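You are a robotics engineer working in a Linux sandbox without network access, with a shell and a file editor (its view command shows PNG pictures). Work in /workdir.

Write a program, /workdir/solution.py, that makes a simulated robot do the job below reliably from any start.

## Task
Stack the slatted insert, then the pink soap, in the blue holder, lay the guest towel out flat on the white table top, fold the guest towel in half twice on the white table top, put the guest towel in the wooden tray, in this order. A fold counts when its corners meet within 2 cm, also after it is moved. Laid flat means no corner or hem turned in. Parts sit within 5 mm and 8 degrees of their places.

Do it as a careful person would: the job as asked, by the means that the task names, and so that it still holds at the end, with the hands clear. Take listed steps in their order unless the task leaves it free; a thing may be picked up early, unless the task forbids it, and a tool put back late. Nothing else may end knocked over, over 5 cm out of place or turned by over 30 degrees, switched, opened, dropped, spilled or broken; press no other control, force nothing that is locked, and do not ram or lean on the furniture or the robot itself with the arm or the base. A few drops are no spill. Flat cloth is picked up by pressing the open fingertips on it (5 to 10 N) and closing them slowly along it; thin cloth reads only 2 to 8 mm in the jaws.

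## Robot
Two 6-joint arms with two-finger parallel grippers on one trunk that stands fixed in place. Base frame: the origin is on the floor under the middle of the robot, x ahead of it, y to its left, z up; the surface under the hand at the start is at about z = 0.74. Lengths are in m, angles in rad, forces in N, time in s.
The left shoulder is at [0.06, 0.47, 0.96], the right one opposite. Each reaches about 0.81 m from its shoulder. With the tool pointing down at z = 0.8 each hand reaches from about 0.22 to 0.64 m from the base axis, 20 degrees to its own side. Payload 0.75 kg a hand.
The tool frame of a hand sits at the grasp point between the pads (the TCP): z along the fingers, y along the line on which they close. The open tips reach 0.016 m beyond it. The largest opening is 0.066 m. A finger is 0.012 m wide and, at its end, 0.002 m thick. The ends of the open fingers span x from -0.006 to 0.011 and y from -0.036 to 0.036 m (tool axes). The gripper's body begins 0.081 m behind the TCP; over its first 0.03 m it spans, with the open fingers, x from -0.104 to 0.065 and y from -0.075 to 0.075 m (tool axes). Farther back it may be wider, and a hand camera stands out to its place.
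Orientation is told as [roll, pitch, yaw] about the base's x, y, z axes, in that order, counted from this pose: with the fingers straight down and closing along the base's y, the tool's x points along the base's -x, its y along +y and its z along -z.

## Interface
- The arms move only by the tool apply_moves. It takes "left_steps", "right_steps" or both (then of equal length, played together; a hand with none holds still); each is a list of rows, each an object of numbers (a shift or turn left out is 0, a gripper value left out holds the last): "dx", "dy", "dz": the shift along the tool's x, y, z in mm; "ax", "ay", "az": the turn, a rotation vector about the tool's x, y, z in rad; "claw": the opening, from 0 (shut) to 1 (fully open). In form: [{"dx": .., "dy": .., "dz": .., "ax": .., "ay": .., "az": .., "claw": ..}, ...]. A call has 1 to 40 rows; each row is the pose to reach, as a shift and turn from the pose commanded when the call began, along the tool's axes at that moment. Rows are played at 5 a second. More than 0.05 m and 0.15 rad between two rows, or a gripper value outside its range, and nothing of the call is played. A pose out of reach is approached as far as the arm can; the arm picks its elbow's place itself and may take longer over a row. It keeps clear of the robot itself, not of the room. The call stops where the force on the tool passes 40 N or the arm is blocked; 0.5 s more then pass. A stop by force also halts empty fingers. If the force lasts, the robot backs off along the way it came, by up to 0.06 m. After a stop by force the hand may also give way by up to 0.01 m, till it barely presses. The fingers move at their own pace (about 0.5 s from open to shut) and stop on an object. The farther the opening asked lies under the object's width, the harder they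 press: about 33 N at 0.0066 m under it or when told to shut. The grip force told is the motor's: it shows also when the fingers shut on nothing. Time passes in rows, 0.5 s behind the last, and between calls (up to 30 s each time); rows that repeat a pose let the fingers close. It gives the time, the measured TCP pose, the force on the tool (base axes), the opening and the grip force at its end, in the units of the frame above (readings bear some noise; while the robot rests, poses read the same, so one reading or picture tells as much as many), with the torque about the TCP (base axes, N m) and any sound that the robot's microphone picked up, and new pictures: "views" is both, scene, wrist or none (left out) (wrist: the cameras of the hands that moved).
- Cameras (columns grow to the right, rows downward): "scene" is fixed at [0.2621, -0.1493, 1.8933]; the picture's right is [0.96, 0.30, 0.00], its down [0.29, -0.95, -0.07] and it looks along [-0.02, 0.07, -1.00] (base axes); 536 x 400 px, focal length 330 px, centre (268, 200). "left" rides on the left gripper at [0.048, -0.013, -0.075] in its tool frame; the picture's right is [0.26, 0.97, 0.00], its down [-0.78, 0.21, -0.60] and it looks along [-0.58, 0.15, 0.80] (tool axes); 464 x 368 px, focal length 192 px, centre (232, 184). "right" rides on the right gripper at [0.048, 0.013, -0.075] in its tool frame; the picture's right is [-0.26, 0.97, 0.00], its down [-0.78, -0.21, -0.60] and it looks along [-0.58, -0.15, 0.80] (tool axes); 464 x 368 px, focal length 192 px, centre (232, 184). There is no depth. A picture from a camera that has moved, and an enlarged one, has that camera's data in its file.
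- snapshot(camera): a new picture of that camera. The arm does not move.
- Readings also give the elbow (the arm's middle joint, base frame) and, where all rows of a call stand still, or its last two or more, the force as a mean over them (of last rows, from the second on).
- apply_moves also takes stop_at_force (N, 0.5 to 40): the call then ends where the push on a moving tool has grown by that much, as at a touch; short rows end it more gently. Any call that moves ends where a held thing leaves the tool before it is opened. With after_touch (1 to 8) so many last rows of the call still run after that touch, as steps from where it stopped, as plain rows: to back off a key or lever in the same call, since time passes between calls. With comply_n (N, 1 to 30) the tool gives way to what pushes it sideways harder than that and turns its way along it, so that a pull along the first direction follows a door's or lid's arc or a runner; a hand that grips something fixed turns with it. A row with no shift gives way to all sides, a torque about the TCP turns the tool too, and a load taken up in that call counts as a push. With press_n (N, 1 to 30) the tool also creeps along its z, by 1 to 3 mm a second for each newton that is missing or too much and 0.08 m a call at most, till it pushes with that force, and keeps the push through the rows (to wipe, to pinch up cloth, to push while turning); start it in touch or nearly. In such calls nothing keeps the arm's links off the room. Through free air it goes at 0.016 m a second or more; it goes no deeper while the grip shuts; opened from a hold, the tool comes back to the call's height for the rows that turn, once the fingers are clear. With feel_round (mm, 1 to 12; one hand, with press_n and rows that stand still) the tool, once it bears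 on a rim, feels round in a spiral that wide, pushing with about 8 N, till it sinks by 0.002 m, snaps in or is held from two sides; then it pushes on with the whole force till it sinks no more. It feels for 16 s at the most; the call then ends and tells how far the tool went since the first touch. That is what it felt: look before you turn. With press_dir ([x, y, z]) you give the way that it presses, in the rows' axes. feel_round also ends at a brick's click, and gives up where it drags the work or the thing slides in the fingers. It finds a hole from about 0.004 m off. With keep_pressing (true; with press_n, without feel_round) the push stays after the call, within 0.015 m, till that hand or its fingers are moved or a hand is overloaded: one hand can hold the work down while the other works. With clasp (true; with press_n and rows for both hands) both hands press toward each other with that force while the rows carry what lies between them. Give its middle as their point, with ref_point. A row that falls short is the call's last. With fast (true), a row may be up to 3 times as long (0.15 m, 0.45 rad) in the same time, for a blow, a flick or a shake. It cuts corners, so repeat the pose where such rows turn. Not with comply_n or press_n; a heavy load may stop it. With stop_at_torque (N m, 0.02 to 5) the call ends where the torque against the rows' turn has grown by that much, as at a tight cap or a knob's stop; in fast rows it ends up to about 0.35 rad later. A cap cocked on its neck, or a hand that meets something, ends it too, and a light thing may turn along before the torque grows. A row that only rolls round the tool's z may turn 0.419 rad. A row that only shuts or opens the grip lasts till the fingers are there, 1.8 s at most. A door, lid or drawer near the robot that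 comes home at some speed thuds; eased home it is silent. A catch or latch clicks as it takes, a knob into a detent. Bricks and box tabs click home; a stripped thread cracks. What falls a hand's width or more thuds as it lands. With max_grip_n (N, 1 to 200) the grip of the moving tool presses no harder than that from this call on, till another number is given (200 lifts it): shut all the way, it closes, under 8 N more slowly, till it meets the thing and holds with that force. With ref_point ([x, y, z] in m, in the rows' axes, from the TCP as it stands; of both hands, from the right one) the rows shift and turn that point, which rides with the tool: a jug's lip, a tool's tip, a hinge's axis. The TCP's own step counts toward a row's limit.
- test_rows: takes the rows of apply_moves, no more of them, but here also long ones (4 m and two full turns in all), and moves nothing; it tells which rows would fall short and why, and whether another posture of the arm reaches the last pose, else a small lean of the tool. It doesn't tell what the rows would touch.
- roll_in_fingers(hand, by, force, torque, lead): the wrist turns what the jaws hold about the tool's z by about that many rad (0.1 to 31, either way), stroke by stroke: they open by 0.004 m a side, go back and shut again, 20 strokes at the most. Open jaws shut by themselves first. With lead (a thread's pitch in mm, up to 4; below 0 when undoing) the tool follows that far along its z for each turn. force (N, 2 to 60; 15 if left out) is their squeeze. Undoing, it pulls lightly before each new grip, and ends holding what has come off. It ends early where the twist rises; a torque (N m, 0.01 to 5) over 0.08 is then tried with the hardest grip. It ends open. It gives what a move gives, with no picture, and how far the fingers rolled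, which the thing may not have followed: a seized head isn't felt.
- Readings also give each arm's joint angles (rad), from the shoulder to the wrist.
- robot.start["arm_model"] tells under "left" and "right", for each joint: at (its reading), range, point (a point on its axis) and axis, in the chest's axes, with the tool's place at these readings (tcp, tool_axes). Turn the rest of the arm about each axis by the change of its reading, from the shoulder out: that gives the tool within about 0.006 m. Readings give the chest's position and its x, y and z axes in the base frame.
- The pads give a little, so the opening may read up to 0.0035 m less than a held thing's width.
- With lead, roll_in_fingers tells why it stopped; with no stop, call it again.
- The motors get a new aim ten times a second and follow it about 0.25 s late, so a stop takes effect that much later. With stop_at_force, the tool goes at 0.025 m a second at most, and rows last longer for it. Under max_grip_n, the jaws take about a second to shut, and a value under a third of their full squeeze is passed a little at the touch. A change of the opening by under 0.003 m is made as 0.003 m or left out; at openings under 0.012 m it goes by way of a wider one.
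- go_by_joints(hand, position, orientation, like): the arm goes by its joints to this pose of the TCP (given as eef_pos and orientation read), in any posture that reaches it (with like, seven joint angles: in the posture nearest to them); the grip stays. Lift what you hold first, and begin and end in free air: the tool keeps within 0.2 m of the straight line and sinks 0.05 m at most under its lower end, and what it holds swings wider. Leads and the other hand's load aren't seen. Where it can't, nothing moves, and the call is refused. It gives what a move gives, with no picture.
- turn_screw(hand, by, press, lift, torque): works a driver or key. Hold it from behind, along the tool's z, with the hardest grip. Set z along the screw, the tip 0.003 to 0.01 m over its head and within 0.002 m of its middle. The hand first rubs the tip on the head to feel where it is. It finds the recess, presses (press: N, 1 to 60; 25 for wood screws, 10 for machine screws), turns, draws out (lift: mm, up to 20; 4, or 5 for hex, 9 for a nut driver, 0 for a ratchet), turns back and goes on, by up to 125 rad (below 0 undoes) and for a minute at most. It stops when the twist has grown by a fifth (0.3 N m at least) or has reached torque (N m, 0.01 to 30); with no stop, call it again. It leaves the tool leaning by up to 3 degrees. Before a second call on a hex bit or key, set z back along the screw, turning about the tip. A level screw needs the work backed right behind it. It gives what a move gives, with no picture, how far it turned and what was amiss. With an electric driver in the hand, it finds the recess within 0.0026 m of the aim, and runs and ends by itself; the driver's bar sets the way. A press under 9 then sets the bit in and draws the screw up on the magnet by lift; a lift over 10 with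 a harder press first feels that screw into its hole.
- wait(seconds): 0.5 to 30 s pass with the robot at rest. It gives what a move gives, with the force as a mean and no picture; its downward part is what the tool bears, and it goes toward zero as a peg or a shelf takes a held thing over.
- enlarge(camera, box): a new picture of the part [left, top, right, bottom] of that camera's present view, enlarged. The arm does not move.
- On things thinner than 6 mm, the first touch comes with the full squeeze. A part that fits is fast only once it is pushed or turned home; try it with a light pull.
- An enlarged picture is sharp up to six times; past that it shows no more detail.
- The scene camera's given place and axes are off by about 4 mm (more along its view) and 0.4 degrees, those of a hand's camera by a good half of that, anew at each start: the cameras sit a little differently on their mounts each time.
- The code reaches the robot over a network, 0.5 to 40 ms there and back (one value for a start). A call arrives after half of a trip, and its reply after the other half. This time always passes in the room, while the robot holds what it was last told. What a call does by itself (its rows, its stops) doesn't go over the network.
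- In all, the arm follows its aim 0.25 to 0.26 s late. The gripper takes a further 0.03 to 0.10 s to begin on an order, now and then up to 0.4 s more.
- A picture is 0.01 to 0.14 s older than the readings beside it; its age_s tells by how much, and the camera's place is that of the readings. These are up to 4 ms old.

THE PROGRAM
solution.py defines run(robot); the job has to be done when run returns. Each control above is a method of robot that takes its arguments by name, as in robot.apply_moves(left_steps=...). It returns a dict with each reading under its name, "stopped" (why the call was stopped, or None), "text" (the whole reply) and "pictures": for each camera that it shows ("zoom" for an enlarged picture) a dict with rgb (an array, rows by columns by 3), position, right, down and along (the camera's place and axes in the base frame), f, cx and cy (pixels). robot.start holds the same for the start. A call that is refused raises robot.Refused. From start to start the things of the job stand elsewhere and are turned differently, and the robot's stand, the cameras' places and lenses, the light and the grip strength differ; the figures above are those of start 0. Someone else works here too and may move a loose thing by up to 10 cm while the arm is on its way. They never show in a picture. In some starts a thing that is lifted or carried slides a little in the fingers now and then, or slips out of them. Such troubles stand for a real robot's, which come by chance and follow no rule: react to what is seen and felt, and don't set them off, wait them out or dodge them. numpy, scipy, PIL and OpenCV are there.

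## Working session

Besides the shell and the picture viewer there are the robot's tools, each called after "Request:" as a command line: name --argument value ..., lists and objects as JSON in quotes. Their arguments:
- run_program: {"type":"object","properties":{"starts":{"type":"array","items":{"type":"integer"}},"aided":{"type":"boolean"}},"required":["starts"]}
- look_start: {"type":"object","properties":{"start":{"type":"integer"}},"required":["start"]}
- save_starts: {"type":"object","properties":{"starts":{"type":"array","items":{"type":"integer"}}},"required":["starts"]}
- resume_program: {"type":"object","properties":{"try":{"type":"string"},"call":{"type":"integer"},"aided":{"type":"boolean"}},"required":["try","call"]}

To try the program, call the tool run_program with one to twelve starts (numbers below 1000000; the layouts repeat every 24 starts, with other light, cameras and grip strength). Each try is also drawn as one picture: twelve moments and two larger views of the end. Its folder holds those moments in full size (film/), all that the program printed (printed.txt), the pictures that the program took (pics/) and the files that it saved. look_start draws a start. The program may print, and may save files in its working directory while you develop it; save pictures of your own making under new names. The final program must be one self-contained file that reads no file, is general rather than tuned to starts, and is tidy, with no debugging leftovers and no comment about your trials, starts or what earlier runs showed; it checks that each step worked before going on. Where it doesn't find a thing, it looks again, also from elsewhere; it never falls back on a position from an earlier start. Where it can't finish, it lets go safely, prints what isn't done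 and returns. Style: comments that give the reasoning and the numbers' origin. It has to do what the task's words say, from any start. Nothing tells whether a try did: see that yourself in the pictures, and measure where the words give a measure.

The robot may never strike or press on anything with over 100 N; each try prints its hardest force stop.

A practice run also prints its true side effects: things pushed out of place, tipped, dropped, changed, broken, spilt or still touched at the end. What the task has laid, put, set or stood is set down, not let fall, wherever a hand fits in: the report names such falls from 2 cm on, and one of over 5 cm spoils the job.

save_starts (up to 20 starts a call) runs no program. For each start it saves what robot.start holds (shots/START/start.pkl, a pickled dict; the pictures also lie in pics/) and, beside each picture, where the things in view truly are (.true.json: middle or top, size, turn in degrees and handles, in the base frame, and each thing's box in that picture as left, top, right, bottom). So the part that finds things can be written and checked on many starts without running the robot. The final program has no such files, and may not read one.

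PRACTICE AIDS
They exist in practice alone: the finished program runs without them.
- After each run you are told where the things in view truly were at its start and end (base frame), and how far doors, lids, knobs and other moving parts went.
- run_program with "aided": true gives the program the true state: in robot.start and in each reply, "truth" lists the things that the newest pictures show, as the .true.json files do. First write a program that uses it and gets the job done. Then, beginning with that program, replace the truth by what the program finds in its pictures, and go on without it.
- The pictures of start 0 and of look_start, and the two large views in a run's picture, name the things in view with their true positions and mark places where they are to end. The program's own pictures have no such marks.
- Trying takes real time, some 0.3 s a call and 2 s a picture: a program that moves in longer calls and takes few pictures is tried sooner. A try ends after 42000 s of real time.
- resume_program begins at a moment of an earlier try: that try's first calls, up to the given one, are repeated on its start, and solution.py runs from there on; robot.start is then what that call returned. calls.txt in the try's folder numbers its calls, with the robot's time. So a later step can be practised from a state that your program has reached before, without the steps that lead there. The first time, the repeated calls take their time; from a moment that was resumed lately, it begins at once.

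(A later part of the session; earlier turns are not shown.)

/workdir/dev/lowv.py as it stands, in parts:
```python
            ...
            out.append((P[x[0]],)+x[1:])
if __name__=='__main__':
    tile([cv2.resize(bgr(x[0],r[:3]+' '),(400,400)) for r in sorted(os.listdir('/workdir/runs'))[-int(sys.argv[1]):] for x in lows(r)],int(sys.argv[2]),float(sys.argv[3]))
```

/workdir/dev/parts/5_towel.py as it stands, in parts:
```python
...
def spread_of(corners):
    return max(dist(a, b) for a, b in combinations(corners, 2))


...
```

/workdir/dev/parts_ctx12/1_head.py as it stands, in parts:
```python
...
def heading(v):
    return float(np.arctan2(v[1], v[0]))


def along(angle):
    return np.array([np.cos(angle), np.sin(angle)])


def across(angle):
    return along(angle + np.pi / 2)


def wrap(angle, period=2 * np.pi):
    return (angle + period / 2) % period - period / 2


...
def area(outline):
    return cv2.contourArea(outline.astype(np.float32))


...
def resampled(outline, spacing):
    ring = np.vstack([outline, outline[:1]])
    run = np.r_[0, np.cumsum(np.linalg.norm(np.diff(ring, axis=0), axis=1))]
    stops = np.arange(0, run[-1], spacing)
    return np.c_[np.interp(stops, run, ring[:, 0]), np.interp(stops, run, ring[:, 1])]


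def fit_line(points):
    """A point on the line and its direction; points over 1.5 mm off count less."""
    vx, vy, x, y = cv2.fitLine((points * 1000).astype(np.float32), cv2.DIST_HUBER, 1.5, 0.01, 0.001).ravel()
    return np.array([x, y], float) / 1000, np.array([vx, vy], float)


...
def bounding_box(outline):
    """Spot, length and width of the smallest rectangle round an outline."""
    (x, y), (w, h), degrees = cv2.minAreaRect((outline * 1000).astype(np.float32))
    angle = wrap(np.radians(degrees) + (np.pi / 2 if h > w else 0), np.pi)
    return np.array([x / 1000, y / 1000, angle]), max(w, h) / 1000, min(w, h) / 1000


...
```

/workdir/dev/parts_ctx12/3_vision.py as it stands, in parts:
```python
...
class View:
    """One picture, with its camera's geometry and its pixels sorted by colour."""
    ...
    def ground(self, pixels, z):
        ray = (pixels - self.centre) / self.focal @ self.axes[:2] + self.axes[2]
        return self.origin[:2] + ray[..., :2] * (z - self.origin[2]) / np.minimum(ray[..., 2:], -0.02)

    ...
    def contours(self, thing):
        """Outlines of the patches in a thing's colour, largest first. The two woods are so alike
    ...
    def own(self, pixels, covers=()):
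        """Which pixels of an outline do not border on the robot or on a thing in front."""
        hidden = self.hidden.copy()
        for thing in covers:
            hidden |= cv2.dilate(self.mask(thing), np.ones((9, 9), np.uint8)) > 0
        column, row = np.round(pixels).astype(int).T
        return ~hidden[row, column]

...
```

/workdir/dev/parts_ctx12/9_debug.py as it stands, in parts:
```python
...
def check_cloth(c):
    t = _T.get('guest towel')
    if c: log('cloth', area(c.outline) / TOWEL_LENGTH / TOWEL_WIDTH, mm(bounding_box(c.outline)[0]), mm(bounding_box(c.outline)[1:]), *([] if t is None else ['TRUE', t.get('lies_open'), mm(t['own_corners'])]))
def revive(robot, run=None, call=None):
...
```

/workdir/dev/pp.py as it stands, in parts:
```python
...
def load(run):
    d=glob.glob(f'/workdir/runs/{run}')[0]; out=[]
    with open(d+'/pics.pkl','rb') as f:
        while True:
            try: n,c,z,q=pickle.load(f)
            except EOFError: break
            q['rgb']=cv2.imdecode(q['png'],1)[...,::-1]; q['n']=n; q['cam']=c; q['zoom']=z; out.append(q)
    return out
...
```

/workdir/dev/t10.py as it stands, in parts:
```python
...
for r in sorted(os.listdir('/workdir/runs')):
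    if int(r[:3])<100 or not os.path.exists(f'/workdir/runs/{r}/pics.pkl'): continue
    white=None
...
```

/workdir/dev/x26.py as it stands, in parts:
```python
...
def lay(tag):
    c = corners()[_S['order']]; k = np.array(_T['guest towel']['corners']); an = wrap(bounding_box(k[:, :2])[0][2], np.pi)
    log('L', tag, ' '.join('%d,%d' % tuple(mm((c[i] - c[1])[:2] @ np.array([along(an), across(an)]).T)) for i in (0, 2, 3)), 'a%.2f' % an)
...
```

```bash
cd /workdir; cat dev/parts/4_stack.py; cat dev/sm.py dev/f2.py dev/ed.py; nproc; free -g; df -h /workdir | tail -1
```

```text
# ------------------------------------------------------------------ holder, insert and soap

OVER_RIM = TABLE_Z + SHAPES['holder'].height + 0.002  # fingertips that open any lower wedge in the holder and lift it


def mismatch(a, b):
    """Distance and angle between two spots of things that look the same when turned end for end."""
    return dist(a, b), abs(wrap(a[2] - b[2], np.pi))


def grasp_pose(thing, spot, floor):
    """Upright, closing across the short side. The holder is as wide as the open jaws, so it is taken by its wall."""
    wall = 0.031 if thing == 'holder' else 0.0
    z = floor + (0.006 if thing == 'soap' else 0.008)
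    return pose(spot[:2] + across(spot[2]) * wall, z if floor == TABLE_Z else max(z, OVER_RIM), spot[2])


def astray(shift, turn):
    """The cost of a holder that stands so far from home: 1 for about half of the 5 cm or 30 degrees allowed."""
    return (shift / 0.025) ** 2 + (wrap(turn, np.pi) / 0.2) ** 2


def plan_push(holder, home, left_edge, spare=0.0):
    """The best straight push towards home: its cost, and the hand's first and last pose. The open fingers cage the
    trailing corner, one on each of its sides; that guides the slippery holder as long as both of them push."""
    offsets, share = np.linspace(-0.04, 0.04, 9), np.array([0, 1])
    dx, dy, turn, lean = (g.reshape(-1, 1) for g in np.meshgrid(offsets, offsets, np.linspace(-0.4, 0.4, 9), [0.3, 0.5, 0.7]))
    shift = np.array([home[0] + dx - holder[0], home[1] + dy - holder[1]])
    way, length = np.arctan2(shift[1], shift[0]), np.hypot(*shift)
    slants = wrap(way - holder[2], np.pi) - turn * share  # of the way against the holder's length
    side = np.sign(slants[:, :1])
    margins = np.clip(np.minimum(side * slants, np.pi / 2 - side * slants), 1e-3, None)  # till one finger pushes alone
    # With the fingers so turned and 27 mm behind the holder's middle, their joint force runs through that middle.
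    yaws, leans = way - slants + side * 1.05 - 0.16 * slants, 0.3 + (lean - 0.3) * share  # leaning, they stay off the soap
    fingers = holder[:2, None, None] + shift * share - along(yaws) * 0.027
    wrists = fingers - along(yaws) * ((WRIST_TO_TCP + TIP) * np.sin(leans) + 0.02 * (1 - share))
    wall = left_edge + 0.075  # the wall is 14 cm beyond the table, and the wrist 5 cm thick
    barred = (np.hypot(*wrists - SHOULDER[LEFT][:2, None, None]) > STRETCH + 0.012 - spare) | (wrists[1] > wall - spare)
    costs = astray(np.hypot(dx, dy), holder[2] + turn - home[2]) + lean + 0.2 * length / margins ** 2
    costs = np.where(barred | (abs(turn) > 2 * length), np.inf, costs).mean(1)
    k = np.argmin(costs)
    unwound = yaws[k] - yaws[k, 0] + easy_yaw(LEFT, holder, yaws[k, 0])
    return costs[k], *(pose(xy, TABLE_Z + 0.008, yaw, along(yaw) * by) for xy, yaw, by in zip(fingers[:, k].T, unwound, leans[k]))


class Stack:
    """Builds the stack with the left hand, which must stand upright to seat a part. Where the holder is too far
    for that, or in the towel's way, it is borrowed: set down elsewhere while empty, and pushed home afterwards."""

    def __init__(self, arms, eyes, towel):
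        self.arms, self.eyes, self.towel = arms, eyes, towel
        self.home, self.borrowed = None, False  # where the holder stood when a hand first touched it
        self.grid = eyes.grid[::2, ::2].reshape(-1, 2)

    @staticmethod
    def beyond(xy):
        """How far a place lies outside the reach of the upright left hand, with 15 mm to spare for its bias."""
        return np.linalg.norm(xy[..., :2] - SHOULDER[LEFT][:2], axis=-1) - (STRETCH - 0.015)

    def crowding(self, thing, spot, starts, ends):
        """By how much a thing would come too near to others on each of some straight ways."""
        radius = np.hypot(*SHAPES[thing][:2]) / 2
        clutter = self.eyes.clutter()
        clutter = clutter[np.linalg.norm(clutter - spot[:2], axis=1) > radius + 0.02]  # its top is seen displaced
        return np.array([max(radius + 0.015 - off_segment(clutter, a, b).min(), 0) for a, b in zip(starts, ends)])

    def free_spot(self, thing, spot, clear_of):
        """The nearest free place in reach and clear of another spot; for a thing that must slide there, the way must be free too."""
        places = self.grid[(self.beyond(self.grid) < -0.015) & (np.linalg.norm(self.grid - clear_of[:2], axis=1) > 0.12)]
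        cost = np.linalg.norm(places - spot[:2], axis=1) + 20 * self.crowding(thing, spot, places, places)
        if self.beyond(spot) > 0.01:
            cost += 5 * self.crowding(thing, spot, [spot[:2]] * len(places), places)
        return np.r_[places[np.argmin(cost)], spot[2]]

    def berth(self, holder):
        """The spot to stack at: in reach, free, out of the towel's way, and so turned that one push takes the holder home."""
        places = self.grid[(self.beyond(self.grid) < 0) & (self.grid[:, 1] < self.eyes.left_edge - 0.07)]
        spots = [np.r_[p, self.home[2] + turn] for p in places[places[:, 0] > 0.54] for turn in np.linspace(-0.36, 0.36, 5)]
        spots = np.array([s for s in spots if not self.towel.needs(s)])
        costs = [plan_push(s, self.home, self.eyes.left_edge, spare=0.015)[0] + 5 * dist(s, self.home) for s in spots]
        return spots[np.argmin(costs + 50 * self.crowding('holder', holder, spots[:, :2], spots[:, :2]))]

    def slide(self, thing, spot, goal, floor=TABLE_Z):
        """Draws a thing over the table with two fingertips on its top, which a leaning hand can do from afar."""
        arms, hand = self.arms, min(HANDS, key=lambda h: max(dist(SHOULDER[h], spot), dist(SHOULDER[h], goal)))
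        yaw, top = azimuth(hand, spot), SEAT['insert'] if thing == 'holder' else floor + SHAPES[thing].height
        start, end = (within_reach(hand, pose(s, top, yaw, along(yaw) * 0.2)) for s in (spot, goal))
        log('slide', thing, hand, start, end)  #D
        self.eyes.hover(hand, start, thing, spot, floor)
        self.borrowed |= thing == 'holder' or floor == SEAT['insert']
        arms.move({hand: [shifted(start, dz=0.035), shifted(start, dz=0.012)]}, step=0.006, gap=0.025)
        arms.bear([hand], 2.0)
        end = shifted(end, *(arms.where(hand) - start)[:3])
        arms.move({hand: end}, step=0.008, force=2.0)
        for _ in range(3):  # the soft arm trails by a centimetre for each newton of drag
            arms.move({hand: shifted(arms.aim[hand], *(end - arms.where(hand))[:2])}, force=2.0)
            log('  trail', mm(end - arms.where(hand))[:2])  #D
        arms.move({hand: [end, shifted(end, dz=0.03)]}, step=0.01)

    def carry(self, thing, spots, goal, seat=None):
        """Lifts a thing just clear of the others, so that a slip is no fall, and sets it down at a spot or in its seat."""
        arms, spot = self.arms, spots[thing].copy()
        floor = floor_under(thing, spot, spots)
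        spot[2] = azimuth(LEFT, spot) + np.pi / 2 + wrap(spot[2] - azimuth(LEFT, spot) - np.pi / 2, np.pi)  # near wall
        turn = wrap(goal[2] - spot[2], np.pi)
        grasp, place = grasp_pose(thing, spot, floor), grasp_pose(thing, np.r_[goal[:2], spot[2] + turn], TABLE_Z)
        grasp[3] = easy_yaw(LEFT, (spot + goal) / 2, spot[2] + turn / 2, np.pi) - turn / 2
        place[3] = grasp[3] + turn
        log('carry', thing, spot, goal)  #D
        from_afar = seat and dist(spot, goal) > 0.04
        if from_afar:  # what is held will hide most of the holder, so the hand is tied to it while still empty
            self.eyes.hover(LEFT, place, 'holder', goal)
        bias_at_holder = arms.bias[LEFT]
        self.eyes.hover(LEFT, grasp, thing, spot, floor)
        self.borrowed |= thing == 'holder'
        arms.move({LEFT: shifted(grasp, dz=0.028)}, step=0.01, gap=0.025 if thing == 'holder' else OPEN)
        arms.settle(LEFT)
        arms.move({LEFT: grasp}, step=0.005)
        arms.settle(LEFT)
        if arms.where(LEFT)[2] > grasp[2] + 0.0015:  # fingertips that press on something would stick to it
            arms.move({LEFT: at_height(grasp, arms.where(LEFT)[2])})
        arms.jaws([LEFT], 0.0)
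        width, taken_at = arms.gap(LEFT), arms.where(LEFT)[2]
        log('  gap', width, 'z', mm(taken_at - floor), arms.reply['left_contact_force'])  #D
        if abs(width - (0.005 if thing == 'holder' else SHAPES[thing].width)) > 0.004:
            raise Setback(f'the jaws did not close on the {thing}')
        place[2] = taken_at - floor + (seat or TABLE_Z)
        heap = self.eyes.whole['scene'].sample(self.eyes.whole['scene'].mask('towel'), np.linspace(spot[:2], goal[:2]))
        height = taken_at - floor + TABLE_Z + (0.09 if np.nansum(heap) > 2 else 0.05 if thing == 'holder' else 0.04)
        arms.move({LEFT: at_height(grasp, height)}, step=0.01)
        if from_afar:
            arms.bias[LEFT] = bias_at_holder
            aside = across(place[3]) * np.copysign(0.085, across(place[3]) @ (SHOULDER[LEFT][:2] - goal[:2]))
            arms.move({LEFT: at_height(shifted(place, *aside + along(place[3]) * 0.015), height)}, step=0.02)
            footprint = goal[:2] + 0.8 * (shell('holder', goal, 0)[:, :2] - goal[:2])
            log('  bare', self.eyes.view(LEFT).bare(footprint).mean())  #D
            if self.eyes.view(LEFT).bare(footprint).mean() > 0.15:
                raise Setback('the holder is not where it was')
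        arms.move({LEFT: at_height(place, height)}, step=0.02)
        arms.move({LEFT: shifted(place, dz=0.014)}, step=0.005)
        arms.settle(LEFT)
        if seat:  # the part may have slid in the fingers
            hand = arms.where(LEFT)
            held, score = self.eyes.view(LEFT).fit(thing, hand[[0, 1, 3]], seat + hand[2] - place[2])
            log('  held', held is not None and mm(np.r_[held[:2] - hand[:2], wrap(held[2] - hand[3], np.pi)]), round(score, 2))  #D
            if score > 0.55 and dist(held, hand) < 0.025:
                place = shifted(place, *hand[:2] - held[:2])
                arms.move({LEFT: shifted(place, dz=0.012)}, step=0.005)
                arms.settle(LEFT)
        arms.move({LEFT: at_height(place, max(place[2], OVER_RIM if seat else 0))}, step=0.004)
        log('  down', mm(arms.where(LEFT) - place), arms.gap(LEFT), arms.reply['left_contact_force'])  #D
        arms.jaws([LEFT], width + 0.014)
        for _ in range(3):
            if arms.gap(LEFT) < width + 0.011:  # the tips have met the holder's walls after all: let go a little higher
                log('  WEDGED', arms.gap(LEFT))  #D
                arms.jaws([LEFT], 0.0)
                arms.move({LEFT: shifted(arms.aim[LEFT], dz=0.003)})
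                arms.jaws([LEFT], width + 0.014)
        arms.move({LEFT: shifted(arms.aim[LEFT], dz=0.04)}, step=0.008)

    def seat(self, part, play=0.003):
        """Takes the next step towards seating a part. True once it is seen to sit."""
        spots = self.eyes.find(['holder', part])
        holder = self.towel.stack = spots['holder']
        offset, angle = mismatch(spots[part], holder)
        if offset < play and angle < play * 30:  # the task's 5 mm and 8 degrees, less what a picture may be off
            return True
        under = spots.get('insert', holder) if part == 'soap' else holder  # the insert has some play in the holder
        aim = holder + np.r_[np.clip(under[:2] - holder[:2], -0.003, 0.003) / 2, 0]
        if offset < 0.006:  # a near miss tends to repeat itself
            aim[:2] += (aim - spots[part])[:2] / 2
        thing, goal, site = part, aim, holder
        if offset > 0.04 and (self.beyond(holder) > 0.01 or self.towel.needs(holder, slack=0.01)):
            self.home = self.home if self.borrowed else holder
            site = self.berth(holder)
            thing, goal = 'holder', site
            for other in {part, 'soap'} & set(spots):
                if dist(spots[other], site) < 0.095:
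                    thing, goal = other, self.free_spot(other, spots[other], site)
        if thing == 'holder' and part == 'soap':  # the insert in it leaves no room for a finger, but takes it along
            self.slide('insert', under, goal, SEAT['insert'])
        elif self.beyond(spots[thing]) < (0.02 if offset < 0.04 else 0.01):
            self.carry(thing, spots, goal, SEAT[part] if goal is aim else None)
        elif part == 'soap' and offset < 0.04:  # it slides on the insert more easily than the holder does on the table
            self.slide(part, spots[part], aim, SEAT[part])
        else:
            self.slide(thing, spots[thing], self.free_spot(thing, spots[thing], site))
        return False

    def bring_home(self):
        """Pushes a borrowed holder back. True once it is seen well inside the 5 cm and 30 degrees that are allowed."""
        if not self.borrowed:
            return True
        arms, spots = self.arms, self.eyes.find(['holder'])
        holder = spots['holder']
        offset, angle = mismatch(holder, self.home)
        if offset < 0.04 and angle < 0.42:
            return True
        cost, start, end = plan_push(holder, self.home, self.eyes.left_edge)
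        if cost > astray(offset, angle) + 1:
            raise Setback('no push would bring the holder nearer to where it stood')
        log('push', holder, self.home, cost, start, end)  #D

        def behind(p, back, up):
            return shifted(p, *along(p[3]) * -back, up)

        top = next(thing for thing in ('soap', 'insert', 'holder') if thing in spots and dist(spots[thing], holder) < 0.04)
        self.eyes.hover(LEFT, pose(holder, 0, start[3]), top, spots[top], SEAT.get(top, TABLE_Z), height=0.085)
        arms.move({LEFT: [behind(start, 0.05, 0.08), behind(start, 0.033, 0.017)]}, step=0.015)
        arms.settle(LEFT)
        arms.move({LEFT: [behind(start, 0.023, 0), start, end, behind(end, 0.023, 0), behind(end, 0.043, 0.05)]}, step=0.006)
        return False
"sm.py run-prefix... : one short block per try"
import sys,glob,re
for a in sys.argv[1:]:
  for d in sorted(glob.glob(f'/workdir/runs/{a}*'),key=lambda d:(d.split('_start')[0],int(d.split('start')[1]))):
    L=open(d+'/log.txt').read().splitlines(); o=[]
    for l in L:
        n=l.split('/')[0]; t=re.sub(r', ',',',l.split(' ',1)[1].strip())
        if t.startswith('FOLD1'): o.append(n+':F1'+''.join('(%s,%s)'%m for m in re.findall(r'\[(-?\d+),(-?\d+),',t)))
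        elif t.startswith('REL'): o.append(n+':Q'+t.split()[-1])
        elif t.startswith('SETBACK'): o.append(n+':!'+t[8:].replace('the ','').replace('move stopped: stopped in ','')[:44])
        elif t.startswith('!!') and 'None' in t[:16]: o.append(n+':reach')
        elif t.startswith('reanchor'): o.append(n+':anch')
        elif t.startswith(('carry','slide')): o.append(t[0]+t.split()[1][0])
        elif t.startswith('span'): o.append('D')
        elif t.startswith('sides'): o.append('.')
        elif t.startswith('nip'): o.append('n'+t.split()[1])
        elif t.startswith('push'): o.append('push')
        elif t.startswith('NOTE'): o.append(t[5:])
    P=[p for p in open(d+'/printed.txt').read().splitlines() if not p.startswith('Setback')]
    print('*',d.split('/')[-1].replace('_start','s'),L[-1].split()[0],' '.join(o).replace('. ','.'),'|',' '.join(P[-2:]).replace(', ',','))
"f2.py runs : fold details in the quarter's own axes (u along, v left), layers L1..L4 relative to L2"
import sys,glob,re,json,numpy as np
for a in sys.argv[1:]:
  for d in sorted(glob.glob(f'/workdir/runs/{a}*')):
    L=open(d+'/log.txt').read().splitlines(); order=None; C=None; out=''; half=''
    for l in L:
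        n=l.split('/')[0]; t=l.split(' ',1)[1].strip()
        if t.startswith('cloth') and 'TRUE' in t:
            v=re.findall(r'\[\[.*\]\]|\[[^\[\]]*\]',t); spot,size,C=[np.array(json.loads(x)) for x in v]
        if t.startswith('lower'): Z=np.array(json.loads(t[t.index(']] ')+3:]))[:,2]
        if t.startswith('FOLD1'): f1='F1'+''.join('(%s,%s)'%m for m in re.findall(r'\[(-?\d+), (-?\d+),',t))
        if t.startswith('NOTE g'): g=t[5:].split('z')[0]
        if t.startswith('end ['):
            if 'Z' not in dir(): Z=C[:,2]; f1=''
            far=np.flatnonzero(C[:,0]>400); near=np.flatnonzero(C[:,0]<=400)
            order=list(far[np.argsort(Z[far])])+list(near[np.argsort(-Z[near])]); first=True
        if t.startswith('half'): v=t.split(); half='len%s@%s'%(int(v[4])-int(v[3]),v[5])
        if t.startswith('REL 2') and order:
            an=spot[2]/1000; R=np.array([[np.cos(an),np.sin(an)],[-np.sin(an),np.cos(an)]]); c=((C[order]-C[order[1]])[:,:2]@R.T).round().astype(int)
            if first: out+='\n%s:%s %s %s %s %dx%d'%(d.split('/')[-1].replace('_start','s'),n,f1,g,half,*size); first=False
            out+=' | '+' '.join('%d,%d'%tuple(c[k]) for k in (0,2,3))+' Q'+t.split()[-1]
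        if t.startswith('nip'): out+=' n'
    print(out[1:])
def sub(f,*pairs):
    import glob
    f=glob.glob(f'/workdir/dev/parts/{f}_*.py')[0]; s=open(f).read()
    for a,b in zip(pairs[::2],pairs[1::2]):
        if '…' in a:
            p,q=a.split('…'); assert s.count(p)==1,(s.count(p),p); i=s.index(p); j=s.index(q,i+len(p)) if q else len(s); s=s[:i]+b+s[j:]
        else:
            assert s.count(a)==1,(s.count(a),a); s=s.replace(a,b)
    open(f,'w').write(s)
2
               total        used        free      shared  buff/cache   available
Mem:               3           0           3           0           0           3
Swap:              0           0           0
/dev/vda        252G  7.1G   75G   9% /
```

```bash
cd /workdir; python3 dev/f2.py 280 283 292; python3 dev/sm.py 292
```

```text
280s74:362 F1(-2,-5)(9,-17) g54/82 len193@-56 207x143 | -4,2 9,4 1,0 Q13 n n | -9,19 11,-1 0,-1 Q28
280s74:586 F1(-1,-5)(13,-18) g65/85 len193@-52 205x142 | -6,2 7,-3 0,-9 Q14 n n | -8,15 9,-7 1,-6 Q28 | -8,14 9,-6 0,-6 Q27 | -8,15 9,-6 0,-5 Q26
280s80:321 F1(7,3)(3,-8) g56/86 len194@-57 198x148 | 2,-8 1,4 -10,8 Q21
280s80:564 F1(-4,-11)(14,-21) g55/81 len189@-55 205x142 | -13,6 11,9 6,6 Q24
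280s80:717 F1(-3,-4)(7,-15) g44/77 len195@-64 202x145 | -4,3 2,5 -12,9 Q16 n n | -9,18 2,3 -12,7 Q20
280s89:361 F1(4,-4)(9,-10) g56/84 len193@-52 223x142 | -4,-2 29,-11 3,-2 Q34
280s89:645 F1(-3,-7)(1,-11) g59/84 len191@-45 214x146 | -7,4 20,-9 2,-3 Q31 | -7,4 21,-10 3,-4 Q31
280s89:991 F1(-7,-6)(11,-19) g53/80 len198@-70 200x142 | -7,8 -1,4 -6,0 Q11 | -7,8 -2,4 -7,-1 Q11
280s95:276 F1(-1,-6)(11,-13) g60/124 len191@-40 210x150 | -5,0 13,1 -4,1 Q18
280s95:540 F1(-4,-6)(-1,-13) g48/100 len200@-41 213x145 | -6,4 8,-12 -9,-6 Q21
280s95:896 F1(-7,-4)(7,-14) g44/136 len203@-47 206x152 | -6,2 -14,-22 -24,-19 Q30
283s75:679 F1(14,10)(4,11) g50/92 len194@-46 209x142 | 7,-18 18,-8 -6,-5 Q24 | 6,-17 18,-8 -5,-4 Q23
283s75:902 F1(-2,-3)(-7,-7) g53/90 len198@-75 202x141 | -3,3 -3,-4 -13,-2 Q13 | -2,3 -2,-4 -14,-1 Q14 n n | -4,21 -1,-9 -13,-4 Q30
283s82:530 F1(6,3)(-2,-7) g24/119 len196@-59 199x158 | 0,-7 -9,-34 -25,-15 Q35
283s86:362 F1(1,-6)(1,-10) g68/64 len202@-54 205x140 | -6,-2 2,-8 -16,-4 Q18 | -6,-1 1,-7 -17,-4 Q18
283s86:603 F1(7,-3)(3,9) g52/77 len190@-52 208x144 | -3,-5 19,-13 2,-10 Q23 | -3,-7 19,-14 2,-10 Q23
283s86:839 F1(-9,1)(-5,-12) g62/67 len198@-40 201x149 | 1,9 -11,1 -22,12 Q26 | 2,10 -10,0 -22,13 Q25
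283s87:291 F1(-4,5)(-4,-12) g56/112 len200@-41 202x145 | 5,2 -2,-2 -18,0 Q23 | 4,2 -2,-3 -19,0 Q23
283s87:486 F1(-2,-6)(9,-17) g56/84 len196@-49 198x145 | -5,3 -13,6 -12,7 Q14 | -6,4 -13,7 -12,7 Q15 n n | -8,16 -10,3 -13,4 Q18
283s90:325 F1(11,7)(-1,-5) g47/95 len197@-42 201x151 | 4,-11 6,1 -12,5 Q23
283s90:517 F1(14,2)(14,-12) g32/40 len192@-56 199x147 | 0,-14 -93,-81 -18,4 Q124
283s90:696 F1(28,3)(2,-9) g25/65 len191@-41 206x153 | 1,-26 12,3 -6,6 Q32
283s90:879 F1(20,3)(10,-14) g30/47 len194@-43 200x146 | 0,-14 -3,9 -16,4 Q24 | 0,-14 -3,9 -15,3 Q24
292s103:429 F1(21,9)(8,-6) g54/58 len197@-63 203x151 | 4,-20 3,0 -14,2 Q29
292s107:284 F1(6,2)(9,-12) g52/96 len196@-75 203x148 | 1,-6 0,-4 -14,-5 Q15
292s107:524 F1(12,2)(12,-12) g53/86 len194@-64 212x148 | -1,-13 9,-7 -8,-3 Q17
292s107:804 F1(-3,-6)(19,-19) g55/101 len197@-45 211x145 | -8,1 8,0 -6,-10 Q17
292s107:989 F1(3,-9)(10,-13) g62/110 len205@-41 210x152 | -9,-2 0,5 -12,6 Q14 n n | -11,20 1,3 -13,6 Q23
292s107:1223 F1(14,-3)(16,-18) g46/78 len196@-63 201x148 | -7,-13 -8,1 -7,-29 Q30 | -7,-13 -8,1 -7,-29 Q30 | -7,-13 -8,1 -7,-29 Q30 | -7,-13 -8,1 -7,-29 Q30 | -7,-13 -8,1 -7,-29 Q30
292s109:388 F1(11,5)(0,-5) g55/80 len197@-55 206x147 | 3,-13 9,-2 -10,-4 Q19 | 3,-12 9,0 -11,-2 Q20
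292s109:944 F1(16,7)(8,-6) g64/92 len193@-67 196x145 | 3,-17 3,2 -3,-2 Q19 | 3,-17 3,2 -4,-3 Q18
292s109:1182 F1(0,-3)(6,-10) g53/89 len190@-59 202x145 | -4,1 8,-4 3,0 Q13 | -3,2 9,-4 3,-1 Q13
292s112:366 F1(3,-3)(11,-17) g58/99 len196@-49 210x147 | -3,-2 11,-14 -9,-4 Q22 | -4,-3 12,-13 -9,-4 Q23
292s112:620 F1(5,-3)(18,-13) g45/128 len197@-55 205x144 | -4,-4 4,-14 -17,-6 Q22 | -4,-4 2,-14 -17,-7 Q21
292s112:919 F1(5,-2)(2,-7) g61/86 len196@-66 201x153 | -4,-3 -1,-1 -20,8 Q21 | -4,-3 -1,0 -20,8 Q21
292s112:1088 F1(2,0)(5,-10) g51/82 len198@-40 214x148 | -3,-2 -27,2 -35,5 Q36
292s112:1312 F1(27,7)(4,-11) g54/80 len194@-62 204x160 | 5,-26 6,2 -18,10 Q42
292s116:346 F1(-5,-7)(7,-13) g61/103 len200@-44 203x145 | -5,1 0,5 -17,5 Q17
292s116:559 F1(6,-2)(4,-8) g53/68 len196@-62 203x141 | -2,-4 4,-2 -15,-3 Q19
292s116:755 F1(4,-2)(8,-11) g55/67 len194@-52 206x143 | -2,-4 9,-3 -13,-2 Q22
292s116:954 F1(30,6)(17,-15) g59/547 len191@-48 205x157 | 3,-30 14,-18 -5,-10 Q30
292s97:260 F1(21,5)(23,-17) g62/67 len195@-58 199x144 | -1,-20 -7,2 -16,-5 Q23 | 0,-20 -6,3 -16,-4 Q23
292s97:502 F1(25,-8)(10,-19) g56/62 len195@-40 208x151 | -8,4 10,-13 3,-12 Q25 | -8,3 10,-13 2,-12 Q24
292s97:745 F1(5,0)(5,-8) g62/92 len194@-58 209x146 | -1,-5 12,-14 -4,-6 Q18 | -1,-4 13,-13 -5,-5 Q19
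292s97:1115 F1(25,13)(24,-13) g67/73 len195@-73 199x152 | 4,-24 -13,7 -15,-9 Q35 | 3,-25 -13,7 -17,-8 Q36
* 292s97 1412/2078 si ci cs .D .166:!pinch did not take cloth ...218:F1(21,5)(23,-17) .g62/67z779 .260:Q23 .278:Q23 M? REDO D .D .D .D ...456:F1(25,-8)(10,-19) .g56/62z777 .502:Q25 .521:Q24 M4=25 P35 REDO D .D ...660:F1(5,0)(5,-8) .g34/76z804 689:!pinch did not take cloth 695:anch 696:anch ..g62/92z785 .745:Q18 .765:Q19 M4=19 P22 REDO D .D .834:!row 34 (left hand): held thing left tool; co .D .....D ...1071:F1(25,13)(24,-13) .g67/73z784 .1115:Q35 .1132:Q36 M? REDO D .D 1186:anch .D .D .D .1263:!row 22 (left hand): held thing left tool; co .D .D ..1371:F1(5,-4)(5,-6) .g56/92z775 | t2082 insert [2,35] z0.754 soap [1,17] z0.776 Not done: the towel laid out,folded twice and in the tray
* 292s103 1334/2008 ch si ci ss cs 117:!row 1 (left hand): held thing left tool; com cs 134:!row 8 (left hand): held thing left tool; com cs 151:!row 5 (left hand): held thing left tool; com cs .D .D .D .D .D ...384:F1(21,9)(8,-6) .g54/58z777 .429:Q29 M? REDO D .D .D .571:reach 572:reach 573:!row 1 (right hand): force on tool passed its .585:reach 586:reach 587:!row 1 (right hand): force on tool passed its .599:reach 600:reach 601:reach 602:!row 1 (right hand): force on tool passed its .614:reach 615:reach 616:!row 1 (right hand): force on tool passed its .639:anch .....735:!pinch did not take cloth .761:anch ...812:!pinch did not take cloth ...877:anch ...929:!pinch did not take cloth ...985:!pinch did not take cloth ..1021:!pinch did not take cloth ..1057:!pinch did not take cloth ..1090:F1(9,-2)(28,-24) .REDO D .D .D .D ...1263:F1(13,7)(4,-7) .g49/29z783 1292:!pinch did not take cloth .g59/0z787 1314:!pinch did not take cloth push | t1980 insert [3,17] z0.754 soap [3,17] z0.776 Not done: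 the towel laid out,folded twice and in the tray
* 292s107 1602/2369 ch si ci ss cs .D ...239:F1(6,2)(9,-12) .g52/96z786 .284:Q15 M4=17 P18 REDO D .D .D .D .D ...479:F1(12,2)(12,-12) .g53/86z786 514:reach 516:reach 521:anch 522:anch .524:Q17 M? REDO D .D ...D ...756:F1(-3,-6)(19,-19) .g55/101z780 790:reach 801:anch 802:anch .804:Q17 M4=17 P24 REDO D .D .D ..940:F1(3,-9)(10,-13) .g62/110z780 .989:Q14 M4=14 P14 n8.6 n7.9 .1038:Q23 M4=30 REDO .D .D 1152:anch ..1180:F1(14,-3)(16,-18) .g46/78z783 1213:reach 1215:reach 1220:anch 1221:anch .1223:Q30 1227:!row 9 (left hand): force on tool passed its  .1232:Q30 1236:!row 9 (left hand): force on tool passed its  .1241:Q30 1245:!row 9 (left hand): force on tool passed its  .1250:Q30 1254:!row 9 (left hand): force on tool passed its  .1259:Q30 M? REDO D .D .1317:!towel is not where it was .D .D ..1419:!towel is not where it was .1429:!row 5 (left hand): force on tool passed its  ..1502:!cannot find holder 1535:!cannot find holder 1569:!cannot find holder 1602:!cannot find holder | t2204 insert [50,0] z0.754 soap [6,0] z0.770 Not done: the towel laid out,folded twice and in the tray; the holder back where it stood
* 292s109 1458/2205 ch ci ci ci 98:!jaws did not close on insert ci ss cs .D .D ...307:!pinch did not take cloth ..340:F1(11,5)(0,-5) .g55/80z782 376:reach 378:reach 380:reach 383:reach 383:!move stopped: out of reach .388:Q19 .405:Q20 M? REDO D .D .D .D .D ...605:F1(15,5)(21,-18) 614:reach 617:anch 618:anch .g51/76z782 638:reach 638:!move stopped: out of reach 641:reach 644:anch .647:F1(-7,5)(25,8) REDO 655:!pinch did not take cloth .D .D .D .731:!row 22 (left hand): held thing left tool; co .D .D .D .D ...901:F1(16,7)(8,-6) .g64/92z799 .944:Q19 .961:Q18 M? REDO D .D .D ....1138:F1(0,-3)(6,-10) .g53/89z784 .1182:Q13 .1198:Q13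 M4=13 P21 REDO D .D 1253:anch .D .D .D .D .D .D .push | t2175 insert [3,0] z0.754 soap [1,0] z0.776 Not done: the towel laid out,folded twice and in the tray
* 292s112 1535/2399 3:anch sh ch ci ci ci 116:!row 3 (left hand): held thing left tool; com ss cs .D .D .D ...322:F1(3,-3)(11,-17) .g58/99z775 .366:Q22 .384:Q23 M4=23 P24 REDO D .D .D .503:!pinch did not take cloth .523:!pinch did not take cloth ...577:F1(5,-3)(18,-13) .g45/128z782 .620:Q22 .639:Q21 M4=21 P21 REDO D .D .D .D .D ..839:F1(5,-2)(2,-7) .g27/94z788 868:!pinch did not take cloth ..g61/86z791 .919:Q21 .933:Q21 M? REDO D .D ..1043:F1(2,0)(5,-10) .g51/82z781 .1088:Q36 M? REDO D .D .D .1233:!pinch did not take cloth ..1267:F1(27,7)(4,-11) .g54/80z784 .1312:Q42 REDO D .D .D ....1471:F1(30,3)(25,-23) .REDO D .D push 1535:reach | t2364 insert [1,17] z0.754 soap [1,0] z0.776 Not done: the towel laid out,folded twice and in the tray
* 292s116 1457/2123 ci sh ch ci ci ss cs .D ....301:F1(-5,-7)(7,-13) .g61/103z778 .346:Q17 M4=18 P18 REDO D .D .D ....516:F1(6,-2)(4,-8) .g53/68z781 .559:Q19 M4=19 P19 REDO D .D ....711:F1(4,-2)(8,-11) .g55/67z781 .755:Q22 M4=22 P22 REDO D .D .D ...911:F1(30,6)(17,-15) .931:reach g59/547z790 951:anch 952:anch .954:Q30 REDO D .D ....................push | t2096 insert [3,0] z0.754 soap [1,0] z0.776 Not done: the towel laid out,folded twice and in the tray
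```

```bash
cd /workdir; cat dev/t34.py; cat dev/sc.py; grep -l "extent\|L end" runs/2[4-9]*/log.txt runs/3*/log.txt | tr '\n' ' '
```

```text
"offline: prong measurement against the truth"
import sys,glob,pickle,os; sys.path.insert(0,'/workdir/dev'); from lowv import *
if not os.path.exists('dev/lows.pkl') or len(sys.argv)>2:
    G=[]
    for d in sorted(glob.glob('runs/*/low.pkl')):
        r=d.split('/')[1]
        if int(r[:3])<245: continue
        L=lows(r)
        for k in range(0,len(L)-3,4):
            for x in L[k:k+4]: x[0].pop('rgb',None)
            G.append((r,L[k:k+4]))
    pickle.dump(G,open('dev/lows.pkl','wb'))
G=pickle.load(open('dev/lows.pkl','rb'))
src='\n\n'.join(open(f).read() for f in sorted(glob.glob('/workdir/dev/parts/[1-8]_*.py')))
src=''.join(l for l in src.splitlines(True) if not l.rstrip().endswith('#D'))
def mod(*p):
    s=src
    for a,b in zip(p[::2],p[1::2]): assert a in s,a; s=s.replace(a,b)
    g={}; exec(s,g); return g
MS=[mod(),mod('profile.max() - 0.026','profile.max() - 0.036')] if sys.argv[1]=='a' else [mod()]
for r,L in G:
    c=L[-1][6]; c=c[np.argsort(c[:,2])]; T=c[:,:2]-c[:,:2].mean(0); Q=max(np.linalg.norm(a-b) for a in T for b in T); o=[]
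    for g in MS:
        S=[]
        for q,origin,axes,white,corner,end,_ in L:
            q['rgb']=cv2.imdecode(q['png'],1)[...,::-1]; v=g['View'](q,white); v.origin,v.axes=origin,axes; S.append(g['prongs'](v,corner))
        f=g['triangulated'](S,4)
        o.append(''.join(str(len(s[1])) for s in S)+(' ?' if f is None else ' M%d e%d'%(max(np.linalg.norm(a-b) for a in f for b in f)*1000,np.linalg.norm(f-T,axis=1).max()*1000)))
    print(r.replace('_start','s'),L[0][0]['n'],'T' if c[0,2]>.748 else '','Q%d'%(Q*1000),' | '.join(o))
"sc.py cols size run:n,n ... : the scene picture at or after each call; n with z = its enlargement, w = wrist"
import sys; sys.path.insert(0,'/workdir/dev'); from pp import *
ims=[]; S=int(sys.argv[2])
for a in sys.argv[3:]:
    r,ns=a.split(':'); P=load(r.replace('s','_start'))
    for n in ns.split(','):
        q=next(q for q in P if q['n']>=int(n.rstrip('zw')) and (q['cam']=='scene')!=(n[-1]=='w') and q['zoom']==(n[-1]=='z'))
        if n[-1] not in 'zw': q=dict(q,rgb=q['rgb'][0:330,130:460])
        q=dict(q,rgb=cv2.resize(q['rgb'],(S,S),interpolation=cv2.INTER_AREA)); ims.append(bgr(q,r.split('s')[1]+':'))
tile(ims,int(sys.argv[1]),1)
runs/245_start48/log.txt runs/245_start51/log.txt runs/245_start65/log.txt runs/245_start66/log.txt runs/268_start50/log.txt runs/268_start52/log.txt runs/268_start56/log.txt runs/268_start58/log.txt runs/268_start63/log.txt runs/268_start70/log.txt runs/280_start74/log.txt runs/280_start80/log.txt runs/280_start89/log.txt runs/280_start95/log.txt runs/283_start75/log.txt runs/283_start86/log.txt runs/283_start87/log.txt runs/283_start90/log.txt runs/284_start74/log.txt runs/285_start74/log.txt runs/286_start74/log.txt runs/287_start74/log.txt runs/288_start74/log.txt runs/289_start74/log.txt runs/290_start80/log.txt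 runs/291_start86/log.txt runs/292_start103/log.txt runs/292_start107/log.txt runs/292_start109/log.txt runs/292_start112/log.txt runs/292_start116/log.txt runs/292_start97/log.txt runs/293_start74/log.txt runs/294_start116/log.txt runs/295_start87/log.txt runs/296_start107/log.txt runs/297_start87/log.txt runs/298_start87/log.txt runs/299_start87/log.txt runs/300_start87/log.txt runs/301_start87/log.txt runs/302_start87/log.txt runs/303_start87/log.txt runs/304_start87/log.txt 
```

```bash
cd /workdir; cat dev/pp.py | head -30; cat dev/lowv.py; cat > dev/t35.py <<'E'
"offline: outline before and after the carry against the truth"
import sys,glob,pickle,os; sys.path.insert(0,'/workdir/dev'); import numpy as np, cv2
src='\n\n'.join(open(f).read() for f in sorted(glob.glob('/workdir/dev/parts/[1-8]_*.py')))
exec(''.join(l for l in src.splitlines(True) if not l.rstrip().endswith('#D')))
def pics(r):
    with open(f'/workdir/runs/{r}/pics.pkl','rb') as f:
        while True:
            try: yield pickle.load(f)
            except EOFError: return
P=pickle.load(open('dev/carries.pkl','rb')) if os.path.exists('dev/carries.pkl') else {}
for d in sorted(glob.glob('runs/*/pics.pkl')):
    r=d.split('/')[1]
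    if int(r[:3])<245 or r in P: continue
    P[r]=[]; white=None; last=None
    for n,cam,zoom,q in pics(r):
        if cam!='scene': continue
        t=next((t for t in q['truth'] or [] if t['name']=='guest towel'),None)
        if white is None: q['rgb']=cv2.imdecode(q['png'],1)[...,::-1]; white=View(q).white
        if not zoom or t is None: continue
        c=np.array(t['own_corners'])
        if np.ptp(c[:,:2],axis=0).max()>.07: continue
        q['rgb']=cv2.imdecode(q['png'],1)[...,::-1]; v=View(q,white); cs=v.contours('towel'); del q['rgb']
        if not cs: continue
        o=v.ground(cs[0],.755)
        if area(o)<.022 or v.own(cs[0]).mean()<.9: continue
        e=dict(n=n,q=q,white=white,c=c)
        if c[:,2].min()>.7475:
            if last: P[r].append((last,e))
            last=None
        else: last=e
pickle.dump(P,open('dev/carries.pkl','wb'))
def feats(e,z):
    q=dict(e['q']); q['rgb']=cv2.imdecode(q['png'],1)[...,::-1]; v=View(q,e['white']); o=resampled(v.ground(v.contours('towel')[0],z),.002)
    s,l,w=bounding_box(o); R=np.array([along(s[2]),across(s[2])]); u,vv=((o-s[:2])@R.T).T
    crease=o[(vv<-.04)&(abs(u)<l/2-.025)]; a=wrap(heading(fit_line(crease)[1]),np.pi); R=np.array([along(a),across(a)]); u,vv=((o-s[:2])@R.T).T
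    W=vv[u>u.max()-.04].max()-np.median(vv[(vv<-.04)&(abs(u-u.max()+.04)<.015)])
    L=u[vv>.03].max()-np.median(u[(u<-.06)&(abs(vv-.03)<.015)])
    return W,L,w,l,R,v.origin-np.r_[s[:2],.74]
if __name__=='__main__':
  for r,L in P.items():
    for a,b in L:
        order=np.argsort(a['c'][:,2]); fa,fb=feats(a,.755),feats(b,.761)
        ca,cb=[((e['c'][order]-e['c'][order[1]])[:,:2]@f[4].T*1000) for e,f in((a,fa),(b,fb))]
        f=lambda c:' '.join('%d,%d'%tuple(c[k].round()) for k in (0,2,3))
        print(r.replace('_start','s'),b['n'],f(ca),'Q%d'%spread_of(ca),'->',f(cb),'Q%d'%spread_of(cb),'| dvmax %.0f dW %.0f dw %.0f dL %.0f'%(cb[:,1].max()-ca[:,1].max(),*(1000*(fb[k]-fa[k]) for k in (0,2,1))),'tan %.2f'%(fb[5][1]/fb[5][2]))
E
python3 dev/t35.py
```

```text
import pickle,sys,glob,cv2,numpy as np
def load(run):
    d=glob.glob(f'/workdir/runs/{run}')[0]; out=[]
    with open(d+'/pics.pkl','rb') as f:
        while True:
            try: n,c,z,q=pickle.load(f)
            except EOFError: break
            q['rgb']=cv2.imdecode(q['png'],1)[...,::-1]; q['n']=n; q['cam']=c; q['zoom']=z; out.append(q)
    return out
def tile(ims,cols,scale,out='/workdir/m1.png'):
    ims=[cv2.resize(i,None,fx=scale,fy=scale,interpolation=cv2.INTER_AREA) for i in ims]; h=max(i.shape[0] for i in ims); w=max(i.shape[1] for i in ims)
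    M=np.zeros((h*((len(ims)+cols-1)//cols),w*cols,3),np.uint8)
    for k,i in enumerate(ims): M[k//cols*h:k//cols*h+i.shape[0],k%cols*w:k%cols*w+i.shape[1]]=i
    cv2.imwrite(out,M)
def bgr(q,tag=''):
    im=np.ascontiguousarray(q['rgb'][...,::-1]); cv2.putText(im,tag+str(q['n']),(4,24),0,.8,(0,255,255),2); return im
if __name__=='__main__':  # pp.py cols scale run:n,n,n run:n-n ...
    ims=[]
    for a in sys.argv[3:]:
        r,ns=a.split(':'); P=load(r.replace('s','_start'))
        for n in ns.split(','):
            k=n.rstrip('zw'); lo,hi=(k.split('-')*2)[:2]
            ims+=[bgr(q,r.split('s')[1]+':') for q in P if int(lo)<=q['n']<=int(hi) and (n[-1]!='z' or q['zoom']) and (n[-1]!='w' or q['cam']!='scene')]
    tile(ims,int(sys.argv[1]),float(sys.argv[2]))
import sys,os,pickle; sys.path.insert(0,'/workdir/dev'); from pp import *
def lows(r):
    P={q['n']:q for q in load(r)}; out=[]
    with open(f'/workdir/runs/{r}/low.pkl','rb') as f:
        while True:
            try: x=pickle.load(f)
            except EOFError: return out
            out.append((P[x[0]],)+x[1:])
if __name__=='__main__':
    tile([cv2.resize(bgr(x[0],r[:3]+' '),(400,400)) for r in sorted(os.listdir('/workdir/runs'))[-int(sys.argv[1]):] for x in lows(r)],int(sys.argv[2]),float(sys.argv[3]))
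245s48 338 -1,-8 3,5 -7,4 Q13 -> -1,0 4,5 -9,6 Q13 | dvmax 1 dW -7 dw -6 dL 1 tan 0.23
245s51 529 -4,5 8,-1 -3,2 Q13 -> -8,24 10,-3 -3,2 Q32 | dvmax 19 dW 32 dw 30 dL -1 tan 0.26
245s51 868 -2,-5 9,5 -9,6 Q18 -> -4,-1 7,6 -28,21 Q38 | dvmax 16 dW -6 dw 10 dL -29 tan -0.23
245s65 408 -3,-7 0,4 -11,-1 Q12 -> -3,-3 0,3 -13,0 Q13 | dvmax -1 dW -2 dw -2 dL 0 tan 0.18
268s70 489 -4,-7 -6,4 -9,-7 Q11 -> -6,0 -4,3 -11,-1 Q11 | dvmax -2 dW 0 dw 8 dL 2 tan 0.45
280s74 412 -4,2 9,4 1,0 Q13 -> -11,18 11,0 0,-1 Q28 | dvmax 14 dW 24 dw 22 dL -1 tan 0.22
280s74 637 -6,2 7,-3 0,-9 Q13 -> -8,15 9,-7 1,-6 Q27 | dvmax 13 dW 23 dw 21 dL 1 tan 0.22
280s80 764 -4,3 2,5 -13,9 Q15 -> -9,18 2,3 -12,7 Q20 | dvmax 9 dW 9 dw 15 dL 0 tan 0.34
283s75 969 -2,3 -2,-4 -14,-1 Q14 -> -6,21 0,-9 -13,-5 Q30 | dvmax 18 dW 28 dw 22 dL -5 tan 0.11
283s87 550 -6,4 -13,7 -12,7 Q15 -> -9,15 -10,2 -13,3 Q17 | dvmax 8 dW 7 dw 5 dL -2 tan -0.01
284s74 403 -4,2 9,4 1,0 Q13 -> -7,15 9,0 -1,0 Q21 | dvmax 11 dW 15 dw 14 dL -2 tan 0.22
285s74 412 -4,2 9,4 1,0 Q13 -> -5,12 11,-1 1,-1 Q20 | dvmax 9 dW 15 dw 15 dL -1 tan 0.22
286s74 402 -4,2 9,4 1,0 Q13 -> -7,12 11,1 2,2 Q21 | dvmax 9 dW 12 dw 12 dL -1 tan 0.22
287s74 416 -4,2 9,4 1,0 Q13 -> -10,25 12,-1 1,0 Q33 | dvmax 21 dW 27 dw 26 dL -0 tan 0.22
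288s74 403 -4,2 9,4 1,0 Q13 -> -6,17 11,1 0,4 Q24 | dvmax 14 dW 11 dw 14 dL -0 tan 0.22
289s74 403 -4,2 9,4 1,0 Q13 -> -9,19 10,3 -2,1 Q24 | dvmax 15 dW 14 dw 14 dL 1 tan 0.22
290s80 360 3,-8 1,4 -11,8 Q20 -> 0,-2 2,3 -13,12 Q19 | dvmax 4 dW -3 dw -2 dL 3 tan 0.34
292s107 1038 -9,-2 0,5 -12,5 Q13 -> -12,19 1,3 -13,5 Q22 | dvmax 14 dW 3 dw 4 dL -1 tan -0.00
293s74 423 -4,2 9,4 1,0 Q13 -> -4,4 10,2 0,3 Q14 | dvmax 1 dW 3 dw 9 dL -2 tan 0.22
294s116 407 -5,1 0,5 -17,5 Q17 -> -8,4 0,2 -18,5 Q18 | dvmax -0 dW -4 dw -2 dL -2 tan 0.18
295s87 564 -6,4 -13,7 -12,7 Q15 -> -20,34 -11,2 -13,4 Q39 | dvmax 26 dW 25 dw 23 dL 1 tan -0.02
296s107 1050 -9,-2 0,5 -12,5 Q13 -> -7,3 2,-5 -13,0 Q16 | dvmax -2 dW -4 dw -4 dL -3 tan -0.00
297s87 570 -6,4 -13,7 -12,7 Q15 -> -14,24 -9,2 -11,4 Q27 | dvmax 17 dW 15 dw 14 dL 1 tan -0.02
298s87 565 -6,4 -13,7 -12,7 Q15 -> -13,24 -9,4 -12,7 Q27 | dvmax 17 dW 16 dw 14 dL 0 tan -0.02
299s87 567 -6,4 -13,7 -12,7 Q15 -> -16,32 -11,3 -13,4 Q35 | dvmax 24 dW 22 dw 19 dL 0 tan -0.02
300s87 569 -6,4 -13,7 -12,7 Q15 -> -18,28 -11,3 -11,-1 Q32 | dvmax 20 dW 18 dw 16 dL -1 tan -0.03
301s87 585 -6,4 -13,7 -12,7 Q15 -> -13,30 -13,7 -14,6 Q32 | dvmax 22 dW 17 dw 15 dL -0 tan -0.02
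302s87 589 -6,4 -13,7 -12,7 Q15 -> -14,28 -11,6 -15,8 Q31 | dvmax 21 dW 14 dw 11 dL 0 tan -0.01
```

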